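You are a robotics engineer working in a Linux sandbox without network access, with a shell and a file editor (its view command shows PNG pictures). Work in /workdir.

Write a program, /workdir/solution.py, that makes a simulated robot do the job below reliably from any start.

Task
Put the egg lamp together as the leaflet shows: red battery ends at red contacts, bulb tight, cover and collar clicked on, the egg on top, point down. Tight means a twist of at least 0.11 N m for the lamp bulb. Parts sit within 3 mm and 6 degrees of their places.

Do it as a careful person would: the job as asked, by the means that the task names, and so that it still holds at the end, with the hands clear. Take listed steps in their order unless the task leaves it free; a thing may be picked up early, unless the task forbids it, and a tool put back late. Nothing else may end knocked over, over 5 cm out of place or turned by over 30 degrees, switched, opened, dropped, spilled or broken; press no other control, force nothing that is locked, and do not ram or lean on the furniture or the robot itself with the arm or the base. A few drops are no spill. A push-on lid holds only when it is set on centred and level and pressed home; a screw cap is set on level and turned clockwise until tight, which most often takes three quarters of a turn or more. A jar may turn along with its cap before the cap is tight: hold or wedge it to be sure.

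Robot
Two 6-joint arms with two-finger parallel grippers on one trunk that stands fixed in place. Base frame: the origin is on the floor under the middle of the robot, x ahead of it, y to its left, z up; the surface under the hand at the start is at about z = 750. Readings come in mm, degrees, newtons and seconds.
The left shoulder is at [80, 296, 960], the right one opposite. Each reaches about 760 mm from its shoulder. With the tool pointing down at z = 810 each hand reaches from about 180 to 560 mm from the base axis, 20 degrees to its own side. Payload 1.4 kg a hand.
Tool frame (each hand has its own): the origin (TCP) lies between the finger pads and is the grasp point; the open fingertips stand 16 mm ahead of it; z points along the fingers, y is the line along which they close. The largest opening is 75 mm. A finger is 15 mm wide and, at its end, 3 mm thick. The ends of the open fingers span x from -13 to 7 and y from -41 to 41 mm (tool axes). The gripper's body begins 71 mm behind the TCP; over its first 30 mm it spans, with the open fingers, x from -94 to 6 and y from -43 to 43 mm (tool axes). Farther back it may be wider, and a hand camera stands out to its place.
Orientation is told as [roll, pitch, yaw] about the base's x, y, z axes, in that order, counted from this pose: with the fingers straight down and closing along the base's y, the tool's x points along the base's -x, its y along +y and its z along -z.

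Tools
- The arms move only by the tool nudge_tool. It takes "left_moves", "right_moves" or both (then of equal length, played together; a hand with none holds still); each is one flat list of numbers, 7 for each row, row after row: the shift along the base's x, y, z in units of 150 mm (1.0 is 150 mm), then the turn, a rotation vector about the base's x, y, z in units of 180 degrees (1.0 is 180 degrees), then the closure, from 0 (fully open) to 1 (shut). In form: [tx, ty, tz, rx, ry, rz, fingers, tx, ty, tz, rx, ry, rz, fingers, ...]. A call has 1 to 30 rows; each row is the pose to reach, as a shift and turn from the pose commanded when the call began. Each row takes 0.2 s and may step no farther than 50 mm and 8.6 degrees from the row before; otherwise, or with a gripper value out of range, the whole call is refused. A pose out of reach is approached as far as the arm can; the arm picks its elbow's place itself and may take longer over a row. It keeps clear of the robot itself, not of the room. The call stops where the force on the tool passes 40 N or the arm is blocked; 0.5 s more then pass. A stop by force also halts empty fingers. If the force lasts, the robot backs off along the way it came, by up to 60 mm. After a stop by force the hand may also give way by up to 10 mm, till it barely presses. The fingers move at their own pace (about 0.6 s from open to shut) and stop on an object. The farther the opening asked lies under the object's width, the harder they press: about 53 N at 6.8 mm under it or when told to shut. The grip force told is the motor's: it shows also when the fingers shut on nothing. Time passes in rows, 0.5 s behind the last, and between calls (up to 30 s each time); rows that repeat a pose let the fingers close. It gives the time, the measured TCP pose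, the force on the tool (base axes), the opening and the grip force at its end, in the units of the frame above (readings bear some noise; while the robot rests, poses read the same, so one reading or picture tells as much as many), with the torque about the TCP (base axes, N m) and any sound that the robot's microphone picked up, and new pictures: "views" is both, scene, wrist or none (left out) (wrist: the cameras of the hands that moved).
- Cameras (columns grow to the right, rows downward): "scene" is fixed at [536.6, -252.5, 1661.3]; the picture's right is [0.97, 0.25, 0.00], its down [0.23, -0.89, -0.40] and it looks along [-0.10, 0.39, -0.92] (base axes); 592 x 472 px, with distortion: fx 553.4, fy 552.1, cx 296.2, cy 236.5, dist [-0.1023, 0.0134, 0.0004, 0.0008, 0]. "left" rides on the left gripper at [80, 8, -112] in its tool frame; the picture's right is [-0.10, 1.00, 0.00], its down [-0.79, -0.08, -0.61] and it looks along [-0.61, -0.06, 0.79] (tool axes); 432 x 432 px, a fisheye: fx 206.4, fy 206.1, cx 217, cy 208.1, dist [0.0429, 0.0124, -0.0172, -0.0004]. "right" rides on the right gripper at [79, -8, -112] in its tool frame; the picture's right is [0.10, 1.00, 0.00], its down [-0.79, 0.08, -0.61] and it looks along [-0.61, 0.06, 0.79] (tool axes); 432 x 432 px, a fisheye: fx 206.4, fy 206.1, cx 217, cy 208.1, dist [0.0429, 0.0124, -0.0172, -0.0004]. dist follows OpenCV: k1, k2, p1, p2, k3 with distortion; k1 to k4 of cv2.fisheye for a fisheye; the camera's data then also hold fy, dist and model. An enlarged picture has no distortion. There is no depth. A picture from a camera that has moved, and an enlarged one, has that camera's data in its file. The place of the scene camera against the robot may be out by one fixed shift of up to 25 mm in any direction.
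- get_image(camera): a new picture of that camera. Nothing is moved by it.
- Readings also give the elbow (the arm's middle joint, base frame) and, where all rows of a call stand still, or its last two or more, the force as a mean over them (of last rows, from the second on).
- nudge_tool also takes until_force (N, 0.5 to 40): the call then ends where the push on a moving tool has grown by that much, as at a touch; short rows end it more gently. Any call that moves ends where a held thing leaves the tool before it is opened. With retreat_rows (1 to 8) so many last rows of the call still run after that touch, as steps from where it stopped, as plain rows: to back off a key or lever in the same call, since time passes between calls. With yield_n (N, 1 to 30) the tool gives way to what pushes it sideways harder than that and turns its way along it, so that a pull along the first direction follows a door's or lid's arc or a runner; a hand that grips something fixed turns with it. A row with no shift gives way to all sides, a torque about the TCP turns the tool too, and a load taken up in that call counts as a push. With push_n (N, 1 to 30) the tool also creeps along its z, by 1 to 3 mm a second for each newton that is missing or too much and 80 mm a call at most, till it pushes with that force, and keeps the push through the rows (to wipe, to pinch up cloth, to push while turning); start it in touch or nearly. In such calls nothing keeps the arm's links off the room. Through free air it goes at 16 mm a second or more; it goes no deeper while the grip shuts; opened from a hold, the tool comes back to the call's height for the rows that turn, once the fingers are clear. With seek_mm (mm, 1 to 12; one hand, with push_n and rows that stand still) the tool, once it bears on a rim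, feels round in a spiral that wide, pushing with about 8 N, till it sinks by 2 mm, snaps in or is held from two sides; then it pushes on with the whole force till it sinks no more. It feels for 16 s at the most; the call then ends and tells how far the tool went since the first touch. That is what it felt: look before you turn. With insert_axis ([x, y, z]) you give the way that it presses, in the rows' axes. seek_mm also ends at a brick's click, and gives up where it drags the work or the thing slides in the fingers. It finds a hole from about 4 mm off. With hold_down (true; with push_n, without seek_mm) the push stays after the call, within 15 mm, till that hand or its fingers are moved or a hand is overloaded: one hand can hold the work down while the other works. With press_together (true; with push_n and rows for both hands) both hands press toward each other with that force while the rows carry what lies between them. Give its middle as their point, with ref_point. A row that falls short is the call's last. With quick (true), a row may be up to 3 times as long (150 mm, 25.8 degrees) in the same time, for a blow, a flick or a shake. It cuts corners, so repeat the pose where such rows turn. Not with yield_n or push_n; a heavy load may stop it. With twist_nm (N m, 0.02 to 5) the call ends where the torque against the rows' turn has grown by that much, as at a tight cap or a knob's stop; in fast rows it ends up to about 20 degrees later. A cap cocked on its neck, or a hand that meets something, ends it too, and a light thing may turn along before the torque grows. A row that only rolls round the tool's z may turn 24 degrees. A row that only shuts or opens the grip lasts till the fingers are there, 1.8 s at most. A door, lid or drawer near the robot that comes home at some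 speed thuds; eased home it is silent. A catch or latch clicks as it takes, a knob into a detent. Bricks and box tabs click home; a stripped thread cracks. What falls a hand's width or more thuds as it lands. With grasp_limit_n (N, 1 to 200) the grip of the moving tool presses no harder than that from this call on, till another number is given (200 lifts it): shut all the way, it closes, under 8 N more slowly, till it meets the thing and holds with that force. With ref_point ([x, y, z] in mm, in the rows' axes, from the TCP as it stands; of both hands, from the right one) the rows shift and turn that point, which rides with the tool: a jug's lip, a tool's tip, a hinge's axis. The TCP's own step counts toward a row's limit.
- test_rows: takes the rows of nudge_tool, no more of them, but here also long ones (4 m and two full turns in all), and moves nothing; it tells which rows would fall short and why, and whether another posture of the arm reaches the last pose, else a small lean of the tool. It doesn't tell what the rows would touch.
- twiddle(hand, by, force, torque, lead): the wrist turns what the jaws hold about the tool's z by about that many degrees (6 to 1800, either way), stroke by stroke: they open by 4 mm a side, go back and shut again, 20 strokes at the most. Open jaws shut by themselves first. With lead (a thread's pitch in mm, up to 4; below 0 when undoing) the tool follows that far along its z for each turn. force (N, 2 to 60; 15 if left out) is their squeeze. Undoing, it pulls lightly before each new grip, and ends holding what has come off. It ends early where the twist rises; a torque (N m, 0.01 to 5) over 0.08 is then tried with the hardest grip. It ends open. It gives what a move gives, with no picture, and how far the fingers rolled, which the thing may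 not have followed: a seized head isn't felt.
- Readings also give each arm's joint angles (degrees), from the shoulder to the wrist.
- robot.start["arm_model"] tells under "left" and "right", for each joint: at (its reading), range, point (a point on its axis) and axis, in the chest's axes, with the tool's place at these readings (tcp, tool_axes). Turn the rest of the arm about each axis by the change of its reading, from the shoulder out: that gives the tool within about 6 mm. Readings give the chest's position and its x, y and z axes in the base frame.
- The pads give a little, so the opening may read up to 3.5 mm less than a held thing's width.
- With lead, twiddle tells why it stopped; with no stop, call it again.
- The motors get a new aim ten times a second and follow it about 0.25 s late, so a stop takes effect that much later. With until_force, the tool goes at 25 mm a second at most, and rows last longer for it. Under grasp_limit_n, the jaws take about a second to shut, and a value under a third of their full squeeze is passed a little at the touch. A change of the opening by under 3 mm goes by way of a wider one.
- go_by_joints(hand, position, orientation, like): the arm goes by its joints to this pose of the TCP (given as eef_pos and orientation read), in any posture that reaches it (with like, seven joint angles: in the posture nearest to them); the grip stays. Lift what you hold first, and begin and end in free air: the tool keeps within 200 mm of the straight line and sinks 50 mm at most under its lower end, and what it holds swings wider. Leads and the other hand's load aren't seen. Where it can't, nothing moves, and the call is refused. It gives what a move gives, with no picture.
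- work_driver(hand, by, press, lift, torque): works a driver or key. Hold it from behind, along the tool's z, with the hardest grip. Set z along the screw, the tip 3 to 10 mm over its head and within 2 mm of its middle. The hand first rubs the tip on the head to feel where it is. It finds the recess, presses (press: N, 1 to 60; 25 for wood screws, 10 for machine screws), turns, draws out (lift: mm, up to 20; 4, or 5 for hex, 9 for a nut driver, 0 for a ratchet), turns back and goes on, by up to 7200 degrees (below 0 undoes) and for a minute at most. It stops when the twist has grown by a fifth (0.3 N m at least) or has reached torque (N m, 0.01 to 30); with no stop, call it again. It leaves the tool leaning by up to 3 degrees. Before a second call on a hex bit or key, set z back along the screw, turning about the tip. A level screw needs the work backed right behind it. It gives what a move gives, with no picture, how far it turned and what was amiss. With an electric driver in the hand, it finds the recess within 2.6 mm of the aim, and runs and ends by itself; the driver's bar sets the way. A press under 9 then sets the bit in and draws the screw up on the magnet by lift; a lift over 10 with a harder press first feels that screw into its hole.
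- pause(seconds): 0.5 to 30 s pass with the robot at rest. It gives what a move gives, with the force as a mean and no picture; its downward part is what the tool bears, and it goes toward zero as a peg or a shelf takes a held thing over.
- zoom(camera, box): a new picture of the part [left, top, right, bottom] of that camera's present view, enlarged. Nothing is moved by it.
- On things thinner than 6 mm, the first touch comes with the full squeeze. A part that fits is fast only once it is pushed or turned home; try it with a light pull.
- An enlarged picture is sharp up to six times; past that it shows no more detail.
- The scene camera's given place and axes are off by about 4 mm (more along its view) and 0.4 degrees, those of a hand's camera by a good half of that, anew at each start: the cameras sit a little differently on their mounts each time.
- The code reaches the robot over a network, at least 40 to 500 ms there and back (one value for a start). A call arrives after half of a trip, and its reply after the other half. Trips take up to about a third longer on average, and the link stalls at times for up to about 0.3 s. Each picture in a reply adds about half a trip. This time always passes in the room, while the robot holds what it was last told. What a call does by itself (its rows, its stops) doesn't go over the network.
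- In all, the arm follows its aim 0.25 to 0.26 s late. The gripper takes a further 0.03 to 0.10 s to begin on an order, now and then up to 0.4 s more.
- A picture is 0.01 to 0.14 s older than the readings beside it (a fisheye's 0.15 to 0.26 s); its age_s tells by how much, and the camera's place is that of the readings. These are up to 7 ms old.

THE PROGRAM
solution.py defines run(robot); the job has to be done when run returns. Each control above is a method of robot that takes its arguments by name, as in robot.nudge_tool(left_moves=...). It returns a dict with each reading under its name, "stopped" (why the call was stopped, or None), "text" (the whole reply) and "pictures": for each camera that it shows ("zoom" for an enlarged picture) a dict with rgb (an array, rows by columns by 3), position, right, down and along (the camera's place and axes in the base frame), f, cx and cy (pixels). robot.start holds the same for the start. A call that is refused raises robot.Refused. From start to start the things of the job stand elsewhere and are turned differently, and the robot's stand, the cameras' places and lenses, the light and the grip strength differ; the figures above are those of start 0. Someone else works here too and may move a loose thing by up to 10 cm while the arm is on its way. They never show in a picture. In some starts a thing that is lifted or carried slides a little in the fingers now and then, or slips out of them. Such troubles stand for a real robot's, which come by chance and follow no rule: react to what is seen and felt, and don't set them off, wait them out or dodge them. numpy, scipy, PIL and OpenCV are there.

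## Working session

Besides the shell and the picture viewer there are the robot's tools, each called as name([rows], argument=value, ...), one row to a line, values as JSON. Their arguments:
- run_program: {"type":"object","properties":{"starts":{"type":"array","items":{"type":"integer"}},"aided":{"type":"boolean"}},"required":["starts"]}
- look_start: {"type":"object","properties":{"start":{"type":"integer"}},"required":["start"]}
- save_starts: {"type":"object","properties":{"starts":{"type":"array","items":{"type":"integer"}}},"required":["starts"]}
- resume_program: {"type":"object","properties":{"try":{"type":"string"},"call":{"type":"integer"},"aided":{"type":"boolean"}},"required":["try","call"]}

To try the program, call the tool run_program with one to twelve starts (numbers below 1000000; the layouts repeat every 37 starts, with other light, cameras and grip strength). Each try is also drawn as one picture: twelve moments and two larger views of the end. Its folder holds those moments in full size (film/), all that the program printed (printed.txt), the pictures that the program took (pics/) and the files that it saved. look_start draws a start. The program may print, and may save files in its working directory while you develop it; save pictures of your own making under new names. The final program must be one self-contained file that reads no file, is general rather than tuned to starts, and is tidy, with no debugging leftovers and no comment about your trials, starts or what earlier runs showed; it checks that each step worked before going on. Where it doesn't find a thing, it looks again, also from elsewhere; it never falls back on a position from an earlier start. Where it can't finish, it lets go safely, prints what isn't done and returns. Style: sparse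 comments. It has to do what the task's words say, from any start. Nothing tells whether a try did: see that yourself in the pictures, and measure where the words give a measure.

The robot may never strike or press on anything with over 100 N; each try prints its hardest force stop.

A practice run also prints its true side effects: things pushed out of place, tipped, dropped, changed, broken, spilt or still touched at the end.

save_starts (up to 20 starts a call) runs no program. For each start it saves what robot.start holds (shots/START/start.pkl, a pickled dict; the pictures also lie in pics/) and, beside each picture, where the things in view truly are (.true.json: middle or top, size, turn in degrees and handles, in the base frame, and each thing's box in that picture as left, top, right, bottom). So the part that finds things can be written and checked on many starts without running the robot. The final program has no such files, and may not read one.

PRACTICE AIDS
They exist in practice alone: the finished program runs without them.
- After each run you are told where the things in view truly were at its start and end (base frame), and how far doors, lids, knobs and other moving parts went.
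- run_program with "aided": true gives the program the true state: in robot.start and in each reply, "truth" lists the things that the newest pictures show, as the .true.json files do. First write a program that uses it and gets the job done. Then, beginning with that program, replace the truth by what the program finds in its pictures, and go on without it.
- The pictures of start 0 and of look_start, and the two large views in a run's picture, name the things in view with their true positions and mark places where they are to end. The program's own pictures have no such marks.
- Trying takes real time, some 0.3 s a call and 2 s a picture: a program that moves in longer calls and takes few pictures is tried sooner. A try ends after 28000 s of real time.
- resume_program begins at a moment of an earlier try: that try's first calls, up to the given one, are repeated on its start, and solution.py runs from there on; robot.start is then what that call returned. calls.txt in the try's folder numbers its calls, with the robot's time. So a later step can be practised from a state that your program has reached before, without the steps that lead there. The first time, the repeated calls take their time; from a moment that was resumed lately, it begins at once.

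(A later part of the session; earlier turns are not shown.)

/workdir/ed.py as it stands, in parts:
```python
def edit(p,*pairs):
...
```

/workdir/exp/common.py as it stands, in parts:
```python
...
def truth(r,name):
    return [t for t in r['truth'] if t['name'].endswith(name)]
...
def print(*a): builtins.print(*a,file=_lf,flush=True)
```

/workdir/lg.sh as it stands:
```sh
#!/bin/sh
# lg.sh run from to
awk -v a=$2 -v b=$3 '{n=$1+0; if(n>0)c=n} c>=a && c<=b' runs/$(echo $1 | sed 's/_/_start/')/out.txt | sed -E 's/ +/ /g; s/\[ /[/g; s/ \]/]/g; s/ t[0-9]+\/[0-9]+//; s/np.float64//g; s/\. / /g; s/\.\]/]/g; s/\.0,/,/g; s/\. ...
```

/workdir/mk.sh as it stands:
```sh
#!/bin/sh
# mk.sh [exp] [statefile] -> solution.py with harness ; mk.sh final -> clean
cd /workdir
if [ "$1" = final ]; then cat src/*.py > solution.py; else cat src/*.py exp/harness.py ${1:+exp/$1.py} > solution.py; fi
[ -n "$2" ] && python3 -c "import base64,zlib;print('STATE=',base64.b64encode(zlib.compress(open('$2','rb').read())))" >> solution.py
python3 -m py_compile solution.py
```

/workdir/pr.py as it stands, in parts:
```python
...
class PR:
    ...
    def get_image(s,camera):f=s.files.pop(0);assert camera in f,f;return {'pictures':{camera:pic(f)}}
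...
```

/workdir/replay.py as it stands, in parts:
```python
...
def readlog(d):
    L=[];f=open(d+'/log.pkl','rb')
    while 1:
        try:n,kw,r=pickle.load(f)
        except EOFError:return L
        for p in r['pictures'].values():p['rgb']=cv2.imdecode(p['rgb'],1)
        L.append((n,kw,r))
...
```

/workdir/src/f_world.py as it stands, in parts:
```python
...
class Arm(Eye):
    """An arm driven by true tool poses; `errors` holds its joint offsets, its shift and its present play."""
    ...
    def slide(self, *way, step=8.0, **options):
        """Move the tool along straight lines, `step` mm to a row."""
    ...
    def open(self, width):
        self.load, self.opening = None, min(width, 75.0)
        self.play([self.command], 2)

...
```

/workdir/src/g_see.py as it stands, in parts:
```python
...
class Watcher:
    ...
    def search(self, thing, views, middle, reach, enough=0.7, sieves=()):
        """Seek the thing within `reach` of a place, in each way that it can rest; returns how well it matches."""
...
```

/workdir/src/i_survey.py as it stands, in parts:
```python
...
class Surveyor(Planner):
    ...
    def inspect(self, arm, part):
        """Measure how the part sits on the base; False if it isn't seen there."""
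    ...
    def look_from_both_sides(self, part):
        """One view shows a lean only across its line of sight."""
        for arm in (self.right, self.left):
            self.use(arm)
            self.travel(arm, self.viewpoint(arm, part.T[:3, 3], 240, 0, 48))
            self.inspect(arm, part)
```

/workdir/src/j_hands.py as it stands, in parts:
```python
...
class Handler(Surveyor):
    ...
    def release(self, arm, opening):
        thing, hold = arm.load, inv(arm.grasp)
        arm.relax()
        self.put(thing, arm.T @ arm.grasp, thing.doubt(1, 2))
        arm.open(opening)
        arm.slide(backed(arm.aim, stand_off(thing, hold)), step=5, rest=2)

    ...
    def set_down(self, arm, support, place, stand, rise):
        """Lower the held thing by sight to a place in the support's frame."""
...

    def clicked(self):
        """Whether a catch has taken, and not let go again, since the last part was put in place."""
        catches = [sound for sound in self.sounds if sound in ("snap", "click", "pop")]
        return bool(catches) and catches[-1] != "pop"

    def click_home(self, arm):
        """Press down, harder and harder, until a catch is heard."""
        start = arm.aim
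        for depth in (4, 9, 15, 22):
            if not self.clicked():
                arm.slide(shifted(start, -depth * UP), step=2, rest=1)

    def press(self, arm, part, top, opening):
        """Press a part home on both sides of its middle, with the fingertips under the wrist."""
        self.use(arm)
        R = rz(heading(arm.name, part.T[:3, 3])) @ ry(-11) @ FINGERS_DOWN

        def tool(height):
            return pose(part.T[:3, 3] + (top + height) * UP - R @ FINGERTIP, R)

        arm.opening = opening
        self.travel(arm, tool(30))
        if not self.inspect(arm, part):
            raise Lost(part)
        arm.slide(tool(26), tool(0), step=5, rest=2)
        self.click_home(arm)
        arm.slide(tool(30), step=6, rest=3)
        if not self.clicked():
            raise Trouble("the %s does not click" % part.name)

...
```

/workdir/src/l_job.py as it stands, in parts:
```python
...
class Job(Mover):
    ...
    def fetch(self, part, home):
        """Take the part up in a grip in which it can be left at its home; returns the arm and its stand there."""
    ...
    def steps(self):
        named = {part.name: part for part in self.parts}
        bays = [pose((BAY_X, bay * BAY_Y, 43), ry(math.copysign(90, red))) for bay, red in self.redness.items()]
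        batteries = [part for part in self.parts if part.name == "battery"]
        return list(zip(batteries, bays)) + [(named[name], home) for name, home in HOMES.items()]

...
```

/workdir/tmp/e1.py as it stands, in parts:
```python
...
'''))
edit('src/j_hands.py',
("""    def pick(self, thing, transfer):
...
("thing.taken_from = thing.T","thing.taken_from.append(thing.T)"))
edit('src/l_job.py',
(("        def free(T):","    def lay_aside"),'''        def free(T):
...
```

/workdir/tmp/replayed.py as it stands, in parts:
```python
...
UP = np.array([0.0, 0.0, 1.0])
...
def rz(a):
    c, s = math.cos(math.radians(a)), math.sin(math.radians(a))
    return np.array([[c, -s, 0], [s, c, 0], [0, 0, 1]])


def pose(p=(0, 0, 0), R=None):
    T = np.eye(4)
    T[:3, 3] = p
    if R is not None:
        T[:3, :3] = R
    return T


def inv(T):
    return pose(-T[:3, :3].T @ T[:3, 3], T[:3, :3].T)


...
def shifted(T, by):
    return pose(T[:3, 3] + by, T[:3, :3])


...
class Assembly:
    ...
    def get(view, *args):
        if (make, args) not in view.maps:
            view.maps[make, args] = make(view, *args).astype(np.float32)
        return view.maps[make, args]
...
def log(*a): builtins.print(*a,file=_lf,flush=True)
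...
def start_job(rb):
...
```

```bash
cd /workdir; cat > t18.py <<'EOF'
import glob,re,numpy as np,sys
np.set_printoptions(precision=1,suppress=True)
def vec(s):return np.array(s.replace(',',' ').split(),float)
for f in sorted(sum((glob.glob(f'runs/{p}*/out.txt') for p in sys.argv[1:]),[])):
    mv=[];pend=None
    for l in open(f):
        m=re.search(r' ([lr]) \d+ at \[([^\]]*)\] q \[([^\]]*)\] lag \[([^\]]*)\] F \[([^\]]*)\] w (\S+) (\S+)',l)
        if m: mv.append((m.group(1),vec(m.group(2)),vec(m.group(3)),vec(m.group(4)),vec(m.group(5)),float(m.group(7))))
        m=re.search(r'load True.*in hand \[([^\]]*)\] \[([^\]]*)\] \|err \[([^\]]*)\].* t(\d+) ',l)
        if m: ld=vec(m.group(1)),vec(m.group(2)),vec(m.group(3)),m.group(4)
        m=re.search(r'sight \w+ base True.*\|err \[([^\]]*)\]',l)
        if m: be=vec(m.group(1))
        if 'SET egg' in l and '147' in l.split('want')[1]:
            h=np.radians(mv[-1][2][0]*(1 if mv[-1][0]=='r' else -1));R=np.array([[np.cos(h),np.sin(h),0],[-np.sin(h),np.cos(h),0],[0,0,1]])
            pend=f"{f[5:-8].replace('start',''):8} {mv[-1][0]} lean {np.degrees(np.arctan2(-ld[1][0],-ld[1][2])):3.0f} z{ld[0][2]:4.1f} g{mv[-1][5]:4.1f} off{R@(be-ld[2])} lag{R@mv[-2][3][:3]}>{R@mv[-1][3][:3]} t{ld[3]}"
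        if 'CHECK egg' in l and pend:
            print(pend,'->',re.search(r'\], (\d+), ',l.split('TRUE')[1]).group(1));pend=None
EOF
./py t18.py 017 018 020 021 022
```

```text
017_39   r lean  20 z 9.7 g12.2 off[-0.2 -0.4 -0.4] lag[-1.4 -0.5  0.2]>[-0.5 -0.5  1.4] t1 -> 0
017_42   r lean  19 z12.3 g 7.1 off[-1.2 -1.4  1.6] lag[-1.5 -1.2  0.7]>[-0.1 -0.1  1.6] t2 -> 1
017_46   r lean  21 z 9.6 g11.8 off[-0.8  0.1 -0.4] lag[-2.  -0.1 -0.6]>[-0.5  0.3  1.4] t1 -> 0
017_47   r lean  10 z10.3 g12.3 off[0.3 0.4 0.9] lag[-0.8 -0.3 -2.5]>[-0.9  0.   0.9] t1 -> 1
017_50   r lean  21 z10.2 g12.2 off[ 0.3 -0.3  0.5] lag[-1.4 -0.4 -0.7]>[-0.2  0.5  1.6] t1 -> 1
017_52   r lean  10 z11.4 g10.0 off[-1.  -0.1  0.2] lag[-0.9  0.3  1.1]>[-0.2  0.2  1.7] t1 -> 0
017_53   r lean  22 z 9.7 g11.4 off[ 0.9 -0.4  0.2] lag[-1.6  0.  -1.2]>[-0.   0.1  1.4] t2 -> 1
017_54   r lean  20 z 8.7 g12.9 off[ 0.3 -0.3  0.6] lag[-1.9  0.5 -0.1]>[-0.8  0.3  2.3] t1 -> 1
017_74   r lean  20 z 9.9 g13.6 off[-0.4  0.4  1.6] lag[-1.8 -0.1 -0.3]>[-0.1  0.   1.2] t1 -> 2
017_82   r lean  21 z13.2 g12.1 off[ 0.7 -1.1 -0.3] lag[-1.6  0.6  0. ]>[-0.7 -0.5  2.6] t0 -> 2
017_86   r lean  21 z 8.8 g 9.3 off[0.6 0.5 0.2] lag[-1.5 -0.7 -2.8]>[-0.6 -0.4  1.6] t2 -> 1
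018_123  r lean  31 z10.5 g12.2 off[-0.4 -1.4  0.4] lag[-1.7 -0.4  0.4]>[ 0.6 -0.5  1.2] t2 -> 1
018_56   r lean  10 z 8.9 g 7.5 off[ 0.5 -0.9  0.1] lag[-0.4  0.4  1.3]>[-0.8  0.3  2.6] t1 -> 0
018_75   r lean  10 z 9.6 g13.1 off[ 0.1 -0.7  0.2] lag[-0.5 -0.4  1.2]>[-0.7 -0.1  2.1] t1 -> 0
018_77   r lean  22 z 9.5 g 9.9 off[-0.2  0.1  1. ] lag[-2.4  1.   0.5]>[-0.3  0.6  1.6] t1 -> 1
018_78   r lean  22 z 9.5 g12.5 off[-0.4 -0.8  1. ] lag[-1.9  0.3  0. ]>[-1.   0.1  1.6] t1 -> 2
018_80   r lean  20 z10.9 g13.4 off[-0.3 -1.1  1.1] lag[-2.3  0.9 -1.1]>[0.2 0.9 0.4] t1 -> 0
018_81   r lean  10 z 9.6 g13.3 off[ 0.2 -0.4  0.6] lag[0.2 0.3 1.7]>[-0.8  1.2  2.3] t1 -> 0
018_85   r lean  20 z 9.6 g12.0 off[-0.4 -1.1 -0.6] lag[-1.7 -0.3  0.1]>[-0.8 -0.4  2.5] t1 -> 3
018_87   r lean  21 z10.1 g11.3 off[0.9 0.1 0.1] lag[-2.4  0.4 -1.4]>[-1.   0.5  1.4] t2 -> 1
018_88   r lean  21 z10.0 g10.5 off[ 0.9 -1.1 -1.2] lag[-1.7  0.5 -0.2]>[ 0.3 -0.1  2.2] t2 -> 3
018_92   l lean  40 z 9.5 g 7.6 off[0.7 0.2 0. ] lag[-1.9  0.3  0.3]>[-0.   0.1  2.1] t2 -> 1
018_93   r lean  10 z10.0 g 6.8 off[-1.1 -1.1 -0.4] lag[0.  0.4 0.4]>[-0.2  0.2  1.7] t1 -> 0
020_25   r lean  20 z10.8 g11.6 off[-0.2 -0.3  1.5] lag[-1.9  1.1 -0.5]>[0.1 0.4 0.6] t1 -> 5
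020_59   r lean  32 z10.7 g 6.3 off[-0.3  0.1  0.8] lag[-2.6 -0.  -0.5]>[0.1 0.3 1.9] t1 -> 1
020_60   r lean -40 z 8.4 g12.6 off[ 0.6 -0.8 -1.5] lag[-1.   1.5 -1.5]>[ 0.3 -1.4  3.2] t1 -> 3
020_61   r lean  11 z10.5 g12.7 off[-0.4 -0.8  0.2] lag[-1.5 -1.  -1.7]>[-1.   0.1  1.2] t1 -> 1
020_63   r lean  20 z 9.3 g 9.5 off[0.1 0.8 0. ] lag[-1.9  1.3  0.1]>[-0.6  1.2  2. ] t1 -> 0
020_64   r lean  10 z 9.7 g11.8 off[ 0.5 -0.1 -0.6] lag[-1.3 -0.4 -1.1]>[-1.2 -0.1  2.1] t1 -> 1
020_66   r lean  21 z 9.4 g11.5 off[-0.5 -0.9 -0.1] lag[-1.4  0.6 -0.4]>[-0.2  0.1  2. ] t1 -> 1
020_96   r lean  31 z 9.2 g12.4 off[ 0.  -0.5  0.5] lag[-2.6  0.9 -1.6]>[0.8 0.7 1.3] t2 -> 1
020_97   r lean -40 z 8.1 g12.7 off[-0.5 -1.2 -0.8] lag[-0.1  1.9 -0.1]>[0.2 0.1 3.2] t1 -> 1
021_104  r lean  20 z10.9 g10.8 off[ 0.5 -0.6  0.4] lag[-1.4  0.3 -0.8]>[-0.2  0.4  1.5] t1 -> 0
021_133  r lean  41 z 8.7 g10.7 off[-0.8 -0.7  0.1] lag[-2.7 -0.2 -0.3]>[-0.1  0.   2.2] t2 -> 0
021_136  r lean  20 z 9.9 g13.1 off[ 0.3 -0.   1. ] lag[-1.8  0.2  0.2]>[-0.4  0.1  0.9] t1 -> 1
021_170  r lean  32 z11.1 g12.0 off[-0.5 -0.5  0.7] lag[-2.   0.  -0.4]>[-0.1 -0.8  1.3] t1 -> 3
021_32   r lean  10 z 9.8 g11.1 off[ 0.1 -0.5 -0.4] lag[-1.3 -0.8 -0.7]>[-1.1 -0.3  1.1] t1 -> 1
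021_33   r lean  10 z11.0 g13.2 off[ 0.1 -0.9 -0.3] lag[-1.3 -0.1 -1.8]>[-1.8  0.2  1.3] t1 -> 0
021_34   r lean  21 z 9.8 g11.9 off[-0.4 -0.3 -0.2] lag[-1.3  0.9  1.2]>[-0.9  0.6  1.6] t1 -> 0
021_35   r lean  40 z10.9 g12.6 off[-0.3 -1.1  0.8] lag[-2.6  0.1 -0.2]>[-0.   0.2  2.2] t2 -> 13
021_35   r lean  41 z 9.8 g 8.3 off[-0.1 -0.4  0.5] lag[-3.  -0.  -1.3]>[-0.3 -0.3  0.9] t3 -> 4
021_36   r lean  41 z 9.8 g12.5 off[-0.2 -0.9  0.5] lag[-1.9 -0.3 -0.6]>[-0.3  0.1  2. ] t3 -> 1
021_62   r lean  20 z11.2 g10.4 off[-0.7 -0.2  2.3] lag[-0.6  1.5  0.1]>[ 1.1 -0.1  0.8] t1 -> 1
021_95   r lean  10 z10.3 g11.8 off[ 0.2 -0.5  0.5] lag[-1.   0.  -0.6]>[-0.1  0.6  2.4] t1 -> 0
021_99   r lean  10 z 9.7 g12.9 off[-0.1  0.6 -0.1] lag[-0.6  0.5  1.1]>[-0.7 -0.   2.2] t1 -> 1
022_35   r lean  30 z10.7 g12.7 off[-0.1 -1.7 -0.4] lag[-2.7 -0.2 -0.2]>[-1.8 -0.6  1.4] t5 -> 7
022_35   r lean  40 z 9.7 g 6.5 off[-0.9 -1.7 -0.1] lag[-0.9 -0.4 -1.7]>[ 2.  -0.2  0.4] t9 -> 8
022_35   r lean  40 z11.5 g11.8 off[-0.2 -1.2  1.4] lag[-1.6  0.2 -0.3]>[ 0.5 -0.3  1.7] t9 -> 11
022_35   r lean  40 z 9.4 g11.6 off[-0.7 -1.4  0.5] lag[-2.7 -0.4 -1.3]>[-0.6 -0.7  1.2] t2 -> 9
022_35   r lean  42 z10.8 g12.8 off[-0.5 -0.4  0.8] lag[-2.  -0.8 -1.1]>[-0.7 -0.6  1.8] t3 -> 13
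022_35   r lean  49 z10.2 g12.9 off[-1.1 -1.4  1.4] lag[-1.7 -0.6 -1. ]>[-0.7 -0.2  1.7] t3 -> 16
022_35   r lean  50 z 9.6 g12.7 off[ 0.2 -0.7  0.6] lag[-2.1 -0.5 -1.1]>[-0.4 -0.2  1.1] t3 -> 13
022_35   r lean  50 z 9.7 g12.3 off[-0.4 -1.5  1.1] lag[-3.  -0.5 -0.2]>[-0.1 -0.6  1. ] t4 -> 5
022_35   r lean  41 z 9.4 g12.8 off[ 0.4 -0.9  0.5] lag[-2.1  0.  -0.3]>[-0.8 -0.4  1.9] t3 -> 10
022_35   r lean  40 z 9.3 g12.6 off[-0.7 -1.1  1.1] lag[-2.4 -0.3 -1.5]>[-0.7 -0.4  1.1] t2 -> 8
```

```bash
cd /workdir; cat > exp/e13.py <<'EOF'
_play=Arm.play;WATCH=[0]
def play(arm,*a,**k):
    r=_play(arm,*a,**k)
    if WATCH[0]:
        RB.get_image(camera=arm.name);t=RB.truth['egg'][0];log('   EGG',t['centre'],t['tilt'],t['yaw'],t.get('size'))
    return r
Arm.play=play
def experiment(robot):
    j,resumed=start_job(robot)
    egg,home=j.steps()[-1]
    for k in range(4):
        arm,stand=j.fetch(egg,home);WATCH[0]=1
        j.set_down(arm,j.base,home,stand,20);j.release(arm,stand.opening);arm.play([arm.command],10);WATCH[0]=0
        j.mounted[egg]=inv(j.base.T)@egg.T;j.inspect(arm,egg);j.look_from_both_sides(egg)
EOF
./mk.sh e13 runs/021_start35/state_517.pkl
```

```text
(no output)
```

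resume_program(try="021_start35", call=517, aided=true)

```text
start 35: the program ran to its end; ended at 1377 s after 149 calls; force stops 0; side effects: none; picture: runs/023_start35/film.png
truly, at the start (base frame, mm): egg lamp base middle [723.0, -24.0, 774.0], turned 48.0 degrees; battery middle [384.0, 106.0, 774.0], turned -40.0 degrees; battery middle [422.0, 152.0, 774.0], turned -40.0 degrees; lamp chimney middle [632.0, 177.0, 797.0], turned 55.0 degrees; lens middle [543.0, 156.0, 769.0], turned -35.0 degrees; white duck egg middle [445.0, -46.0, 781.0], turned -145.0 degrees; battery cover middle [423.0, 266.0, 781.0], turned -99.0 degrees; lamp bulb middle [418.0, 35.0, 784.0], turned 174.0 degrees; rubber collar middle [598.0, 67.0, 769.0], turned 164.0 degrees; lamp parts board middle [520.0, 145.0, 765.0], turned -40.0 degrees
truly, at the end (base frame, mm): egg lamp base middle [561.0, -101.0, 774.0], turned 56.0 degrees; lamp chimney middle [584.0, -66.0, 817.0], turned 32.0 degrees; white duck egg middle [585.0, -65.0, 897.0], turned -172.0 degrees; battery cover middle [538.0, -136.0, 804.0], turned -124.0 degrees; rubber collar middle [584.0, -66.0, 868.0], turned 132.0 degrees; lamp parts board middle [519.0, 146.0, 765.0], turned -40.0 degrees; kitchen scale middle [813.0, -205.0, 759.0], turned -45.0 degrees; egg lamp leaflet middle [802.0, 286.0, 883.0], turned -41.0 degrees
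truly, parts that move: kitchen scale tare button slides from 0 (shut) to 2 (open) mm: -0 at the start, -0 to -0 on the way, -0 at the end
```

```bash
cd /workdir; ./lg.sh 023_35 0 300 150 | grep -B1 -E "EGG|SET|TAKE" | grep -v -E "^--|sight|CHECK" | sed -E 's/q \[[^]]*\]//' | tr '\n' '~' | sed 's/~ EGG/ EGG/g' | tr '~' '\n'
```

```text
 0 TAKE egg right 45 cost 2.8 lean 40 tilt 40 63
9 r 24 at [583 -88.7 927.6]  lag [-2.6 -0.9 0.1 -0.3 0.6 -0.2] F [-0.5, -0.7, 0.1] w 44.6 13.0  EGG [582, -68, 922] 2 -149.0 [45, 45, 62]
12 r 2 at [582.6 -89.1 921.2]  lag [-2.5 -1.3 0.2 -0.3 0.8 -0.2] F [0.9, 0.2, -0.1] w 44.6 13.0  EGG [581, -68, 915] 2 -149.0 [45, 45, 62]
15 r 1 at [581.3 -88.6 915.4]  lag [-3 -0.9 -3.7 -0.2 0.9 -0.1] F [0.7, 0.9, -0.9] w 44.6 12.6  EGG [581, -68, 908] 2 -149.0 [45, 45, 62]
17 r 4 at [581.6 -88.8 908.1]  lag [-2.7 -1.2 -1 -0.1 0.6 -0.1] F [1.3, 0.4, -0.4] w 44.6 12.7  EGG [581, -68, 901] 2 -149.0 [45, 45, 62]
19 r 3 at [584 -87.9 904.1]  lag [-0.3 -0.3 2 0.2 -0.1 -0.2] F [0.2, -0.3, 1.5] w 44.6 12.5  EGG [583, -67, 898] 1 -149.0 [45, 45, 62]
 20 RUB egg 6 True 1
 20 SET egg at [41.6 0.1 147] want [42 0 147]
21 r 3 at [584.2 -88.1 904.6]  lag [0.2 -0.2 0.5 0 -0 -0] F [-1.1, 0.6, 0.2] w 44.6 13.2  EGG [583, -67, 898] 1 -149.0 [45, 45, 62]
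23 r 1 at [584.1 -87.8 904.6]  lag [0.1 0.1 0.5 0 -0 -0] F [-0.2, -0.8, -0.2] w 62.6 0.0  EGG [585, -65, 897] 6 -149.0 [45, 45, 62]
25 r 9 at [560.2 -100 935]  lag [0.7 0.1 -1.5 0 -0.1 -0.1] F [0.5, 0, -0.8] w 62.6 0.0  EGG [585, -65, 897] 6 -149.0 [45, 45, 62]
27 r 1 at [560.2 -100 935.3]  lag [0.7 0.1 -1.2 0 -0.1 -0.1] F [0.1, -0.1, -0.3] w 62.6 0.1  EGG [585, -65, 897] 6 -149.0 [45, 45, 62]
 37 TAKE egg right 45 cost 2.0 lean 40 tilt 35 63
47 r 7 at [585 -89.9 922.7]  lag [-2.9 -1.5 -4.7 -0.3 0.8 0.2] F [-0.5, -0.3, -2] w 44.7 6.9  EGG [584, -70, 916] 2 -157.0 [45, 45, 62]
50 r 2 at [582.7 -88.3 917.3]  lag [-2.4 -1.6 -3.8 -0.3 0.9 0.2] F [2.9, 0.5, 0.6] w 44.7 6.5  EGG [582, -68, 911] 2 -157.0 [45, 45, 62]
53 r 1 at [581.7 -87.5 915.5]  lag [-3 -1.3 -3.5 -0.2 1.2 0.3] F [1.7, 0.2, -1.1] w 44.7 6.5  EGG [581, -68, 909] 2 -157.0 [45, 45, 62]
55 r 4 at [582.9 -87.6 908.7]  lag [-1.9 -1.5 -0.3 -0.1 0.8 0.2] F [0.1, 0.2, -0.7] w 44.7 6.4  EGG [582, -67, 903] 2 -157.0 [45, 45, 62]
57 r 3 at [583.7 -86.6 903.7]  lag [-1.1 -0.5 1.7 0.1 0.4 0.2] F [1, -0.2, 0.4] w 44.7 6.6  EGG [583, -67, 899] 1 -157.0 [45, 45, 62]
 58 RUB egg 6 True 1
 58 SET egg at [41 0.7 146.6] want [42 0 147]
59 r 3 at [583.8 -86.8 904.1]  lag [0.1 -0.2 0.4 0 -0.1 -0] F [0.1, -0.4, -0.2] w 44.7 6.8  EGG [583, -66, 898] 1 -157.0 [45, 45, 62]
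61 r 1 at [583.8 -86.8 904.1]  lag [0.1 -0.2 0.4 0 -0.1 -0] F [0.2, -0.1, 0] w 62.4 0.1  EGG [586, -66, 897] 11 -158.0 [45, 45, 62]
63 r 9 at [560.3 -99 935.1]  lag [1.3 0.1 -0.9 0.1 -0.2 -0.1] F [1.1, 0.6, -0.4] w 62.4 0.1  EGG [586, -66, 897] 11 -158.0 [45, 45, 62]
65 r 1 at [560.3 -99 935.2]  lag [1.3 0.1 -0.8 0.1 -0.2 -0.1] F [0.8, 0.9, 0] w 62.4 0.1  EGG [586, -66, 897] 11 -158.0 [45, 45, 62]
 75 TAKE egg right 45 cost 2.8 lean 50 tilt 40 63
84 r 7 at [584.3 -90.4 922.1]  lag [-2.6 -1.9 -4.3 -0.5 1.2 -0.3] F [2, 0.4, -1] w 44.6 12.4  EGG [583, -68, 916] 5 -154.0 [45, 45, 62]
87 r 2 at [582.7 -90.3 916.3]  lag [-2.2 -1.2 -3.5 -0.6 1.1 -0.2] F [1.8, 0.4, -0.7] w 44.6 12.9  EGG [582, -68, 911] 5 -154.0 [45, 45, 62]
90 r 1 at [582.4 -90.7 913.6]  lag [-2 -2.4 -4.4 -0.6 0.9 -0.3] F [1.2, 0.7, -1.3] w 44.6 11.9  EGG [581, -68, 909] 4 -154.0 [45, 45, 62]
92 r 4 at [583.2 -91 907.4]  lag [-1.2 -2.7 -0.5 -0.4 0.5 -0.4] F [-1, 0.5, -0.6] w 44.6 12.6  EGG [582, -68, 903] 4 -154.0 [45, 45, 62]
94 r 3 at [584.5 -90 902.5]  lag [0.1 -1.7 1.5 -0.2 -0 -0.3] F [-0.4, 0.3, 1.1] w 44.6 12.6  EGG [584, -67, 899] 3 -154.0 [45, 45, 62]
 95 RUB egg 6 True 1
 95 SET egg at [40.6 -1.1 146.5] want [42 0 147]
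96 r 3 at [584.7 -90.3 902.9]  lag [0.2 -0.3 0.4 0.1 -0.1 0] F [-0.1, 0, -0.6] w 44.6 12.4  EGG [584, -67, 898] 3 -154.0 [45, 45, 62]
98 r 1 at [584.7 -90.2 902.9]  lag [0.2 -0.2 0.4 0.1 -0.1 0] F [1.5, 0.7, -0.4] w 62.4 0.1  EGG [586, -64, 897] 14 -154.0 [45, 45, 62]
100 r 9 at [558.8 -105.9 928.8]  lag [1.1 0.1 -0.4 0.2 -0.2 -0.3] F [1.4, 0.7, 0.2] w 62.4 0.1  EGG [586, -64, 897] 14 -154.0 [45, 45, 62]
102 r 1 at [558.7 -106 928.8]  lag [1 -0 -0.4 0.2 -0.2 -0.3] F [1.5, 1.9, 0.4] w 62.4 0.0  EGG [586, -64, 897] 14 -154.0 [45, 45, 62]
 112 TAKE egg right 45 cost 2.3 lean 50 tilt 37 63
121 r 9 at [584.6 -90.2 921.6]  lag [-2.2 -1.6 -4.4 -0.5 1.1 0.1] F [2, 0.3, -0.9] w 44.5 12.3  EGG [584, -70, 916] 4 -173.0 [45, 45, 62]
124 r 2 at [581.2 -88.6 915.3]  lag [-2.9 -1.5 -4.2 -0.6 1 0.1] F [1.4, -0.7, -0.8] w 44.5 12.0  EGG [581, -68, 910] 3 -173.0 [45, 45, 62]
127 r 1 at [581.9 -89.1 913.9]  lag [-2.4 -2.1 -3.8 -0.7 0.8 0.3] F [0.7, 0, -0.1] w 44.5 12.1  EGG [581, -67, 909] 3 -173.0 [45, 45, 62]
129 r 4 at [582 -88.7 907.2]  lag [-2.3 -1.7 -0.4 -0.5 0.4 0.3] F [-0.3, -0.3, -1.1] w 44.5 12.3  EGG [581, -67, 903] 3 -173.0 [45, 45, 62]
131 r 3 at [583.7 -88.7 902]  lag [-0.6 -1.7 1.4 -0.3 -0 0.2] F [1, -0.2, 1.7] w 44.5 12.1  EGG [583, -67, 898] 2 -173.0 [45, 45, 62]
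 132 RUB egg 6 True 1
 132 SET egg at [40.2 -0.5 146.3] want [42 0 147]
133 r 3 at [584 -89 902.3]  lag [0.3 -0.3 0.3 0 -0.2 -0.1] F [2.1, 1.6, -0.2] w 44.5 12.6  EGG [583, -67, 898] 2 -173.0 [45, 45, 62]
135 r 1 at [583.4 -89 901.5]  lag [-0.3 -0.3 -0.5 -0.1 -0.2 -0.1] F [0.3, 0.7, -0.4] w 63.4 0.0  EGG [585, -65, 897] 8 -172.0 [45, 45, 62]
137 r 9 at [558.4 -104.9 928.5]  lag [1.8 0.1 -0.5 0.1 -0.3 -0.4] F [1.9, 1.2, -0.9] w 63.4 0.2  EGG [585, -65, 897] 8 -172.0 [45, 45, 62]
139 r 1 at [558.3 -105 928.5]  lag [1.7 0 -0.5 0.1 -0.3 -0.4] F [1.7, 0.2, -0.1] w 63.4 0.0  EGG [585, -65, 897] 8 -172.0 [45, 45, 62]
```

```bash
cd /workdir; cat > exp/e13.py <<'EOF'
def see(arm,tag):
    RB.get_image(camera=arm.name);t=RB.truth['egg'][0];log('   EGG',tag,t['centre'],t['tilt'],t['yaw'])
def experiment(robot):
    j,resumed=start_job(robot)
    egg,home=j.steps()[-1]
    for k,mode in enumerate(['press','twist','spiral']*3):
        arm,stand=j.fetch(egg,home)
        off=[(0,0,0),(-1,0.7,0),(0.8,1.3,0)][k//3]
        j.set_down(arm,j.base,shifted(home,off),stand,20)
        start=arm.aim;axis=pose((start@arm.grasp)[:3,3])
        if mode=='press': arm.slide(shifted(start,-5*UP),step=2,rest=1)
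        if mode=='twist': arm.slide(*[axis@pose(-3*UP,rz(a))@inv(axis)@start for a in(0,4,8,4,0,-4,-8,-4,0)],step=8,rest=1)
        if mode=='spiral': arm.slide(*[shifted(start,-3*UP+min(a/60,(900-a)/250)*rz(a)[:,0]) for a in range(0,901,45)],step=8,rest=1)
        see(arm,mode+' held')
        j.release(arm,stand.opening)
        j.mounted[egg]=inv(j.base.T)@egg.T;j.inspect(arm,egg);t=RB.truth['egg'][0];log('   EGG',mode,off,t['centre'],t['tilt'],t['yaw'])
        if t['tilt']>2:j.look_from_both_sides(egg)
EOF
./mk.sh e13 runs/021_start35/state_517.pkl
```

```text
(no output)
```

resume_program(try="021_start35", call=517, aided=true)

```text
start 35: the program ran to its end; ended at 1431 s after 206 calls; force stops 0; side effects: none; picture: runs/024_start35/film.png
truly, at the start (base frame, mm): egg lamp base middle [723.0, -24.0, 774.0], turned 48.0 degrees; battery middle [384.0, 106.0, 774.0], turned -40.0 degrees; battery middle [422.0, 152.0, 774.0], turned -40.0 degrees; lamp chimney middle [632.0, 177.0, 797.0], turned 55.0 degrees; lens middle [543.0, 156.0, 769.0], turned -35.0 degrees; white duck egg middle [445.0, -46.0, 781.0], turned -145.0 degrees; battery cover middle [423.0, 266.0, 781.0], turned -99.0 degrees; lamp bulb middle [418.0, 35.0, 784.0], turned 174.0 degrees; rubber collar middle [598.0, 67.0, 769.0], turned 164.0 degrees; lamp parts board middle [520.0, 145.0, 765.0], turned -40.0 degrees
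truly, at the end (base frame, mm): egg lamp base middle [561.0, -101.0, 774.0], turned 56.0 degrees; lamp chimney middle [585.0, -66.0, 817.0], turned 36.0 degrees; white duck egg middle [585.0, -66.0, 897.0], turned -18.0 degrees; battery cover middle [538.0, -136.0, 804.0], turned -124.0 degrees; rubber collar middle [585.0, -66.0, 868.0], turned 135.0 degrees; boiled egg middle [291.0, 698.0, 841.0], turned -8.0 degrees; lamp parts board middle [519.0, 146.0, 765.0], turned -40.0 degrees; boiled egg middle [236.0, 725.0, 851.0], turned -171.0 degrees; boiled egg middle [190.0, 727.0, 860.0], turned -56.0 degrees; boiled egg middle [328.0, 724.0, 842.0], turned -144.0 degrees; boiled egg middle [290.0, 742.0, 847.0], turned 60.0 degrees; kitchen scale middle [813.0, -205.0, 759.0], turned -45.0 degrees; boiled egg middle [216.0, 763.0, 857.0], turned -151.0 degrees; boiled egg middle [260.0, 774.0, 857.0], turned 115.0 degrees; boiled egg middle [359.0, 766.0, 838.0], turned -119.0 degrees; kitchen scale tare button middle [791.0, -304.0, 769.0], slid to -0.0 (shut 0.0, open 2.0)
truly, parts that move: kitchen scale tare button slides from 0 (shut) to 2 (open) mm: -0 at the start, -0 to -0 on the way, -0 at the end
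```

```bash
cd /workdir; ./lg.sh 024_35 0 900 150 | grep -B1 -E "EGG|SET" | grep -v -E "^--|sight|CHECK" | sed -E 's/q \[[^]]*\]//' | tr '\n' '~' | sed 's/~ EGG/ EGG/g' | tr '~' '\n'
```

```text
15 r 3 at [584.8 -86.9 903.7]  lag [-0.1 0.6 1.4 0.3 -0.1 -0.2] F [0.6, 0.7, 1.2] w 44.6 12.8 
 15 SET egg at [42.5 0.4 146.5] want [42 0 147]
16 r 3 at [586.9 -86 903]  lag [2.1 1.5 5.7 0.6 -0.8 -0.1] F [0.3, -0.2, 3.7] w 44.6 12.9  EGG press held [587, -65, 898] 2 -149.0 EGG press (0, 0, 0) [584, -66, 897] 1 -149.0
37 r 3 at [583.2 -86 903.1]  lag [-0.8 0.2 1.3 0.2 0.2 0.2] F [-0.8, -0.3, 0.3] w 43.4 13.3 
 37 SET egg at [41.8 0.8 146.3] want [42 0 147]
38 r 9 at [586.3 -87.3 901.6]  lag [2.3 -1.2 2.7 0.1 -0.4 -0.9] F [-1.5, -1.6, 1.7] w 43.4 13.7  EGG twist held [586, -65, 897] 1 -169.0 EGG twist (0, 0, 0) [585, -66, 897] 1 -169.0
59 r 3 at [584.5 -86.1 903]  lag [-0.4 0.2 1 0.3 -0.2 0.3] F [0.4, 0.1, 1.6] w 43.9 10.0 
 59 SET egg at [42 0.5 146.1] want [42 0 147]
60 r 21 at [586.1 -86.1 901.4]  lag [1.2 0.2 2.4 0.1 -0.4 0] F [-0.1, -0.7, 3.1] w 43.9 10.2  EGG spiral held [586, -65, 897] 1 163.0 EGG spiral (0, 0, 0) [585, -66, 897] 1 163.0
81 r 3 at [583.2 -87.2 919.8]  lag [0.4 0.3 1.9 -0 -0.1 0.2] F [0.6, 0.5, 1.5] w 42.9 7.5 
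 81 SET egg at [41.5 0.5 146.9] want [41 0.7 147]
82 r 3 at [584.6 -86.5 917.2]  lag [1.7 1 4.3 0.1 -0.7 0.1] F [1.4, -0.4, 1.7] w 42.9 7.9  EGG press held [586, -65, 897] 3 130.0 EGG press (-1, 0.7, 0) [586, -66, 897] 3 130.0
111 r 3 at [583.9 -85.7 902.6]  lag [0.2 0.9 1.3 0.1 -0.1 0.2] F [-0.7, -0.7, 0.4] w 44.4 13.0 
 111 SET egg at [41.8 1.1 146.3] want [41 0.7 147]
112 r 9 at [586.2 -86.8 901]  lag [2.4 -0.3 2.7 0.1 -0.8 -1] F [-1.3, -1.3, 1.1] w 44.4 12.7  EGG twist held [585, -66, 897] 1 108.0 EGG twist (-1, 0.7, 0) [585, -66, 897] 1 109.0
133 r 3 at [584.9 -87.3 904.8]  lag [0.3 -0.4 2.1 -0.2 -0.2 0] F [0.2, 0.8, 1.3] w 44.0 10.0 
 133 SET egg at [40.8 0.2 147.1] want [41 0.7 147]
134 r 21 at [586.9 -85.8 902.1]  lag [2.3 1.1 2.4 0 -0.8 0.2] F [-1.3, -0.3, -0.1] w 44.0 10.7  EGG spiral held [585, -66, 897] 1 77.0 EGG spiral (-1, 0.7, 0) [585, -66, 897] 1 77.0
155 r 3 at [584.8 -84.9 903.7]  lag [-0.2 -0.2 1.8 -0.1 0.1 0.2] F [1.3, 0, 1.5] w 43.4 10.3 
 155 SET egg at [42.6 1.4 146.8] want [42.8 1.3 147]
156 r 3 at [586.3 -84.4 901.3]  lag [1.3 0.3 4.5 0 -0.5 0.2] F [-0.9, 0, 4] w 43.4 10.6  EGG press held [586, -64, 897] 2 42.0 EGG press (0.8, 1.3, 0) [585, -66, 897] 0 42.0
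177 r 3 at [583.9 -85 904.1]  lag [-0.2 -0.1 2 0 -0 0.2] F [0, 0.3, 1.4] w 44.9 10.6 
 177 SET egg at [42.6 1.4 147] want [42.8 1.3 147]
178 r 9 at [586.4 -85.9 902.3]  lag [2.4 -1.1 3.2 -0.1 -0.8 -1.1] F [0.3, -0.8, 3.9] w 44.9 11.0  EGG twist held [586, -65, 897] 1 20.0 EGG twist (0.8, 1.3, 0) [585, -66, 897] 1 20.0
199 r 3 at [583.2 -85.8 904]  lag [-0.2 -0.7 2.1 0 -0.1 0] F [-1.2, -1.2, 0.6] w 43.9 9.7 
 199 SET egg at [42.1 1.1 147.1] want [42.8 1.3 147]
200 r 21 at [585.5 -85.6 901.7]  lag [2 -0.5 2.8 -0.1 -0.6 -0.2] F [1.2, 0.6, 3.7] w 43.9 9.3  EGG spiral held [586, -65, 897] 1 -19.0 EGG spiral (0.8, 1.3, 0) [585, -66, 897] 1 -18.0
```

```bash
cd /workdir; cat > e_.py <<'EOF'
from ed import edit
edit('src/j_hands.py',
('''    def clicked(self):
''','''    def nestle(self, arm):
        """Press lightly and circle inward, so that a round thing bears all round and won't roll when let go."""
        seat = shifted(arm.aim, -3 * UP)
        arm.slide(*[shifted(seat, min(a / 60, (900 - a) / 250) * rz(a)[:, 0]) for a in range(0, 901, 45)], rest=1)

    def clicked(self):
'''))
edit('src/l_job.py',
('''                self.click_home(arm)
''','''                self.click_home(arm)
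            if part.name == "egg":
                self.nestle(arm)
'''))
EOF
./py e_.py; cat > t19.py <<'EOF'
import sys,re,glob,numpy as np
from replay import readlog
for d in sorted(glob.glob('runs/021*')):
    L=readlog(d);print(d[5:],end=' ')
    def truth(i,name):
        for k in range(i,len(L)):
            for t in L[k][2].get('truth') or []:
                if L[k][2]['pictures'] and t['name'].endswith(name):return t
    idx=[i for i,(n,kw,r) in enumerate(L) if 'twist_nm' in kw]
    for i in idx[-3:]:
        r=L[i][2];print(f"[{L[i][1]['twist_nm']} {'stop' if r['stopped'] else '-'} tz {L[i-1][2].get('right_wrist_torque',[0,0,9])[2]:.2f}>{r['right_wrist_torque'][2]:.2f} yaw {r['right_orientation'][2]:.0f}]",end=' ')
    print('base yaw',truth(idx[0]-3,'base')['yaw'],truth(idx[-1],'base')['yaw'],'bulb',truth(idx[-1],'bulb')['centre'][2])
EOF
./py t19.py
```

```text
021_start104 [0.15 - tz -0.01>0.02 yaw -54] [0.15 stop tz -0.02>-0.08 yaw 32] [0.25 stop tz -0.08>-0.18 yaw 21] base yaw 133.0 133.0 bulb 808.0
021_start133 [0.15 - tz -0.04>0.13 yaw 10] [0.15 stop tz -0.01>-0.17 yaw 61] [0.25 stop tz -0.17>-0.11 yaw 53] base yaw 86.0 86.0 bulb 808.0
021_start136 [0.15 - tz -0.02>0.00 yaw -67] [0.15 stop tz -0.02>-0.16 yaw -29] [0.25 stop tz -0.16>-0.14 yaw -38] base yaw 58.0 58.0 bulb 808.0
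021_start170 [0.15 - tz 0.03>0.07 yaw 0] [0.15 stop tz -0.02>-0.10 yaw 9] [0.25 stop tz -0.10>-0.05 yaw -7] base yaw 91.0 92.0 bulb 808.0
021_start32 [0.15 - tz 0.00>0.03 yaw -64] [0.15 stop tz 0.03>-0.09 yaw 19] [0.25 stop tz -0.09>-0.10 yaw 14] base yaw 125.0 125.0 bulb 808.0
021_start33 [0.15 - tz 0.06>0.04 yaw -59] [0.15 stop tz -0.01>-0.14 yaw 48] [0.25 stop tz -0.14>-0.09 yaw 38] base yaw 121.0 121.0 bulb 808.0
021_start34 [0.15 - tz 0.02>0.00 yaw -78] [0.15 stop tz 0.04>-0.11 yaw 25] [0.25 stop tz -0.11>-0.10 yaw 18] base yaw -119.0 -119.0 bulb 808.0
021_start35 [0.15 - tz 0.06>0.08 yaw 8] [0.15 stop tz -0.04>-0.15 yaw 46] [0.25 stop tz -0.15>-0.09 yaw 35] base yaw 56.0 56.0 bulb 808.0
021_start36 [0.15 - tz -0.02>0.05 yaw -78] [0.15 stop tz -0.05>-0.15 yaw 3] [0.25 stop tz -0.15>-0.10 yaw -7] base yaw 144.0 144.0 bulb 807.0
021_start62 [0.15 - tz -0.01>0.03 yaw -38] [0.15 stop tz 0.01>-0.11 yaw 10] [0.25 stop tz -0.11>-0.23 yaw 0] base yaw 53.0 53.0 bulb 808.0
021_start95 [0.15 - tz 0.02>0.06 yaw -67] [0.15 stop tz -0.03>-0.05 yaw 67] [0.25 stop tz -0.05>-0.07 yaw 55] base yaw 140.0 139.0 bulb 808.0
021_start99 [0.15 - tz 0.07>0.02 yaw -70] [0.15 stop tz 0.00>-0.07 yaw 59] [0.25 stop tz -0.07>-0.08 yaw 50] base yaw 115.0 115.0 bulb 808.0
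```

```bash
cd /workdir; ./mk.sh e8; awk 'length>120' src/*.py
```

```text
(no output)
```

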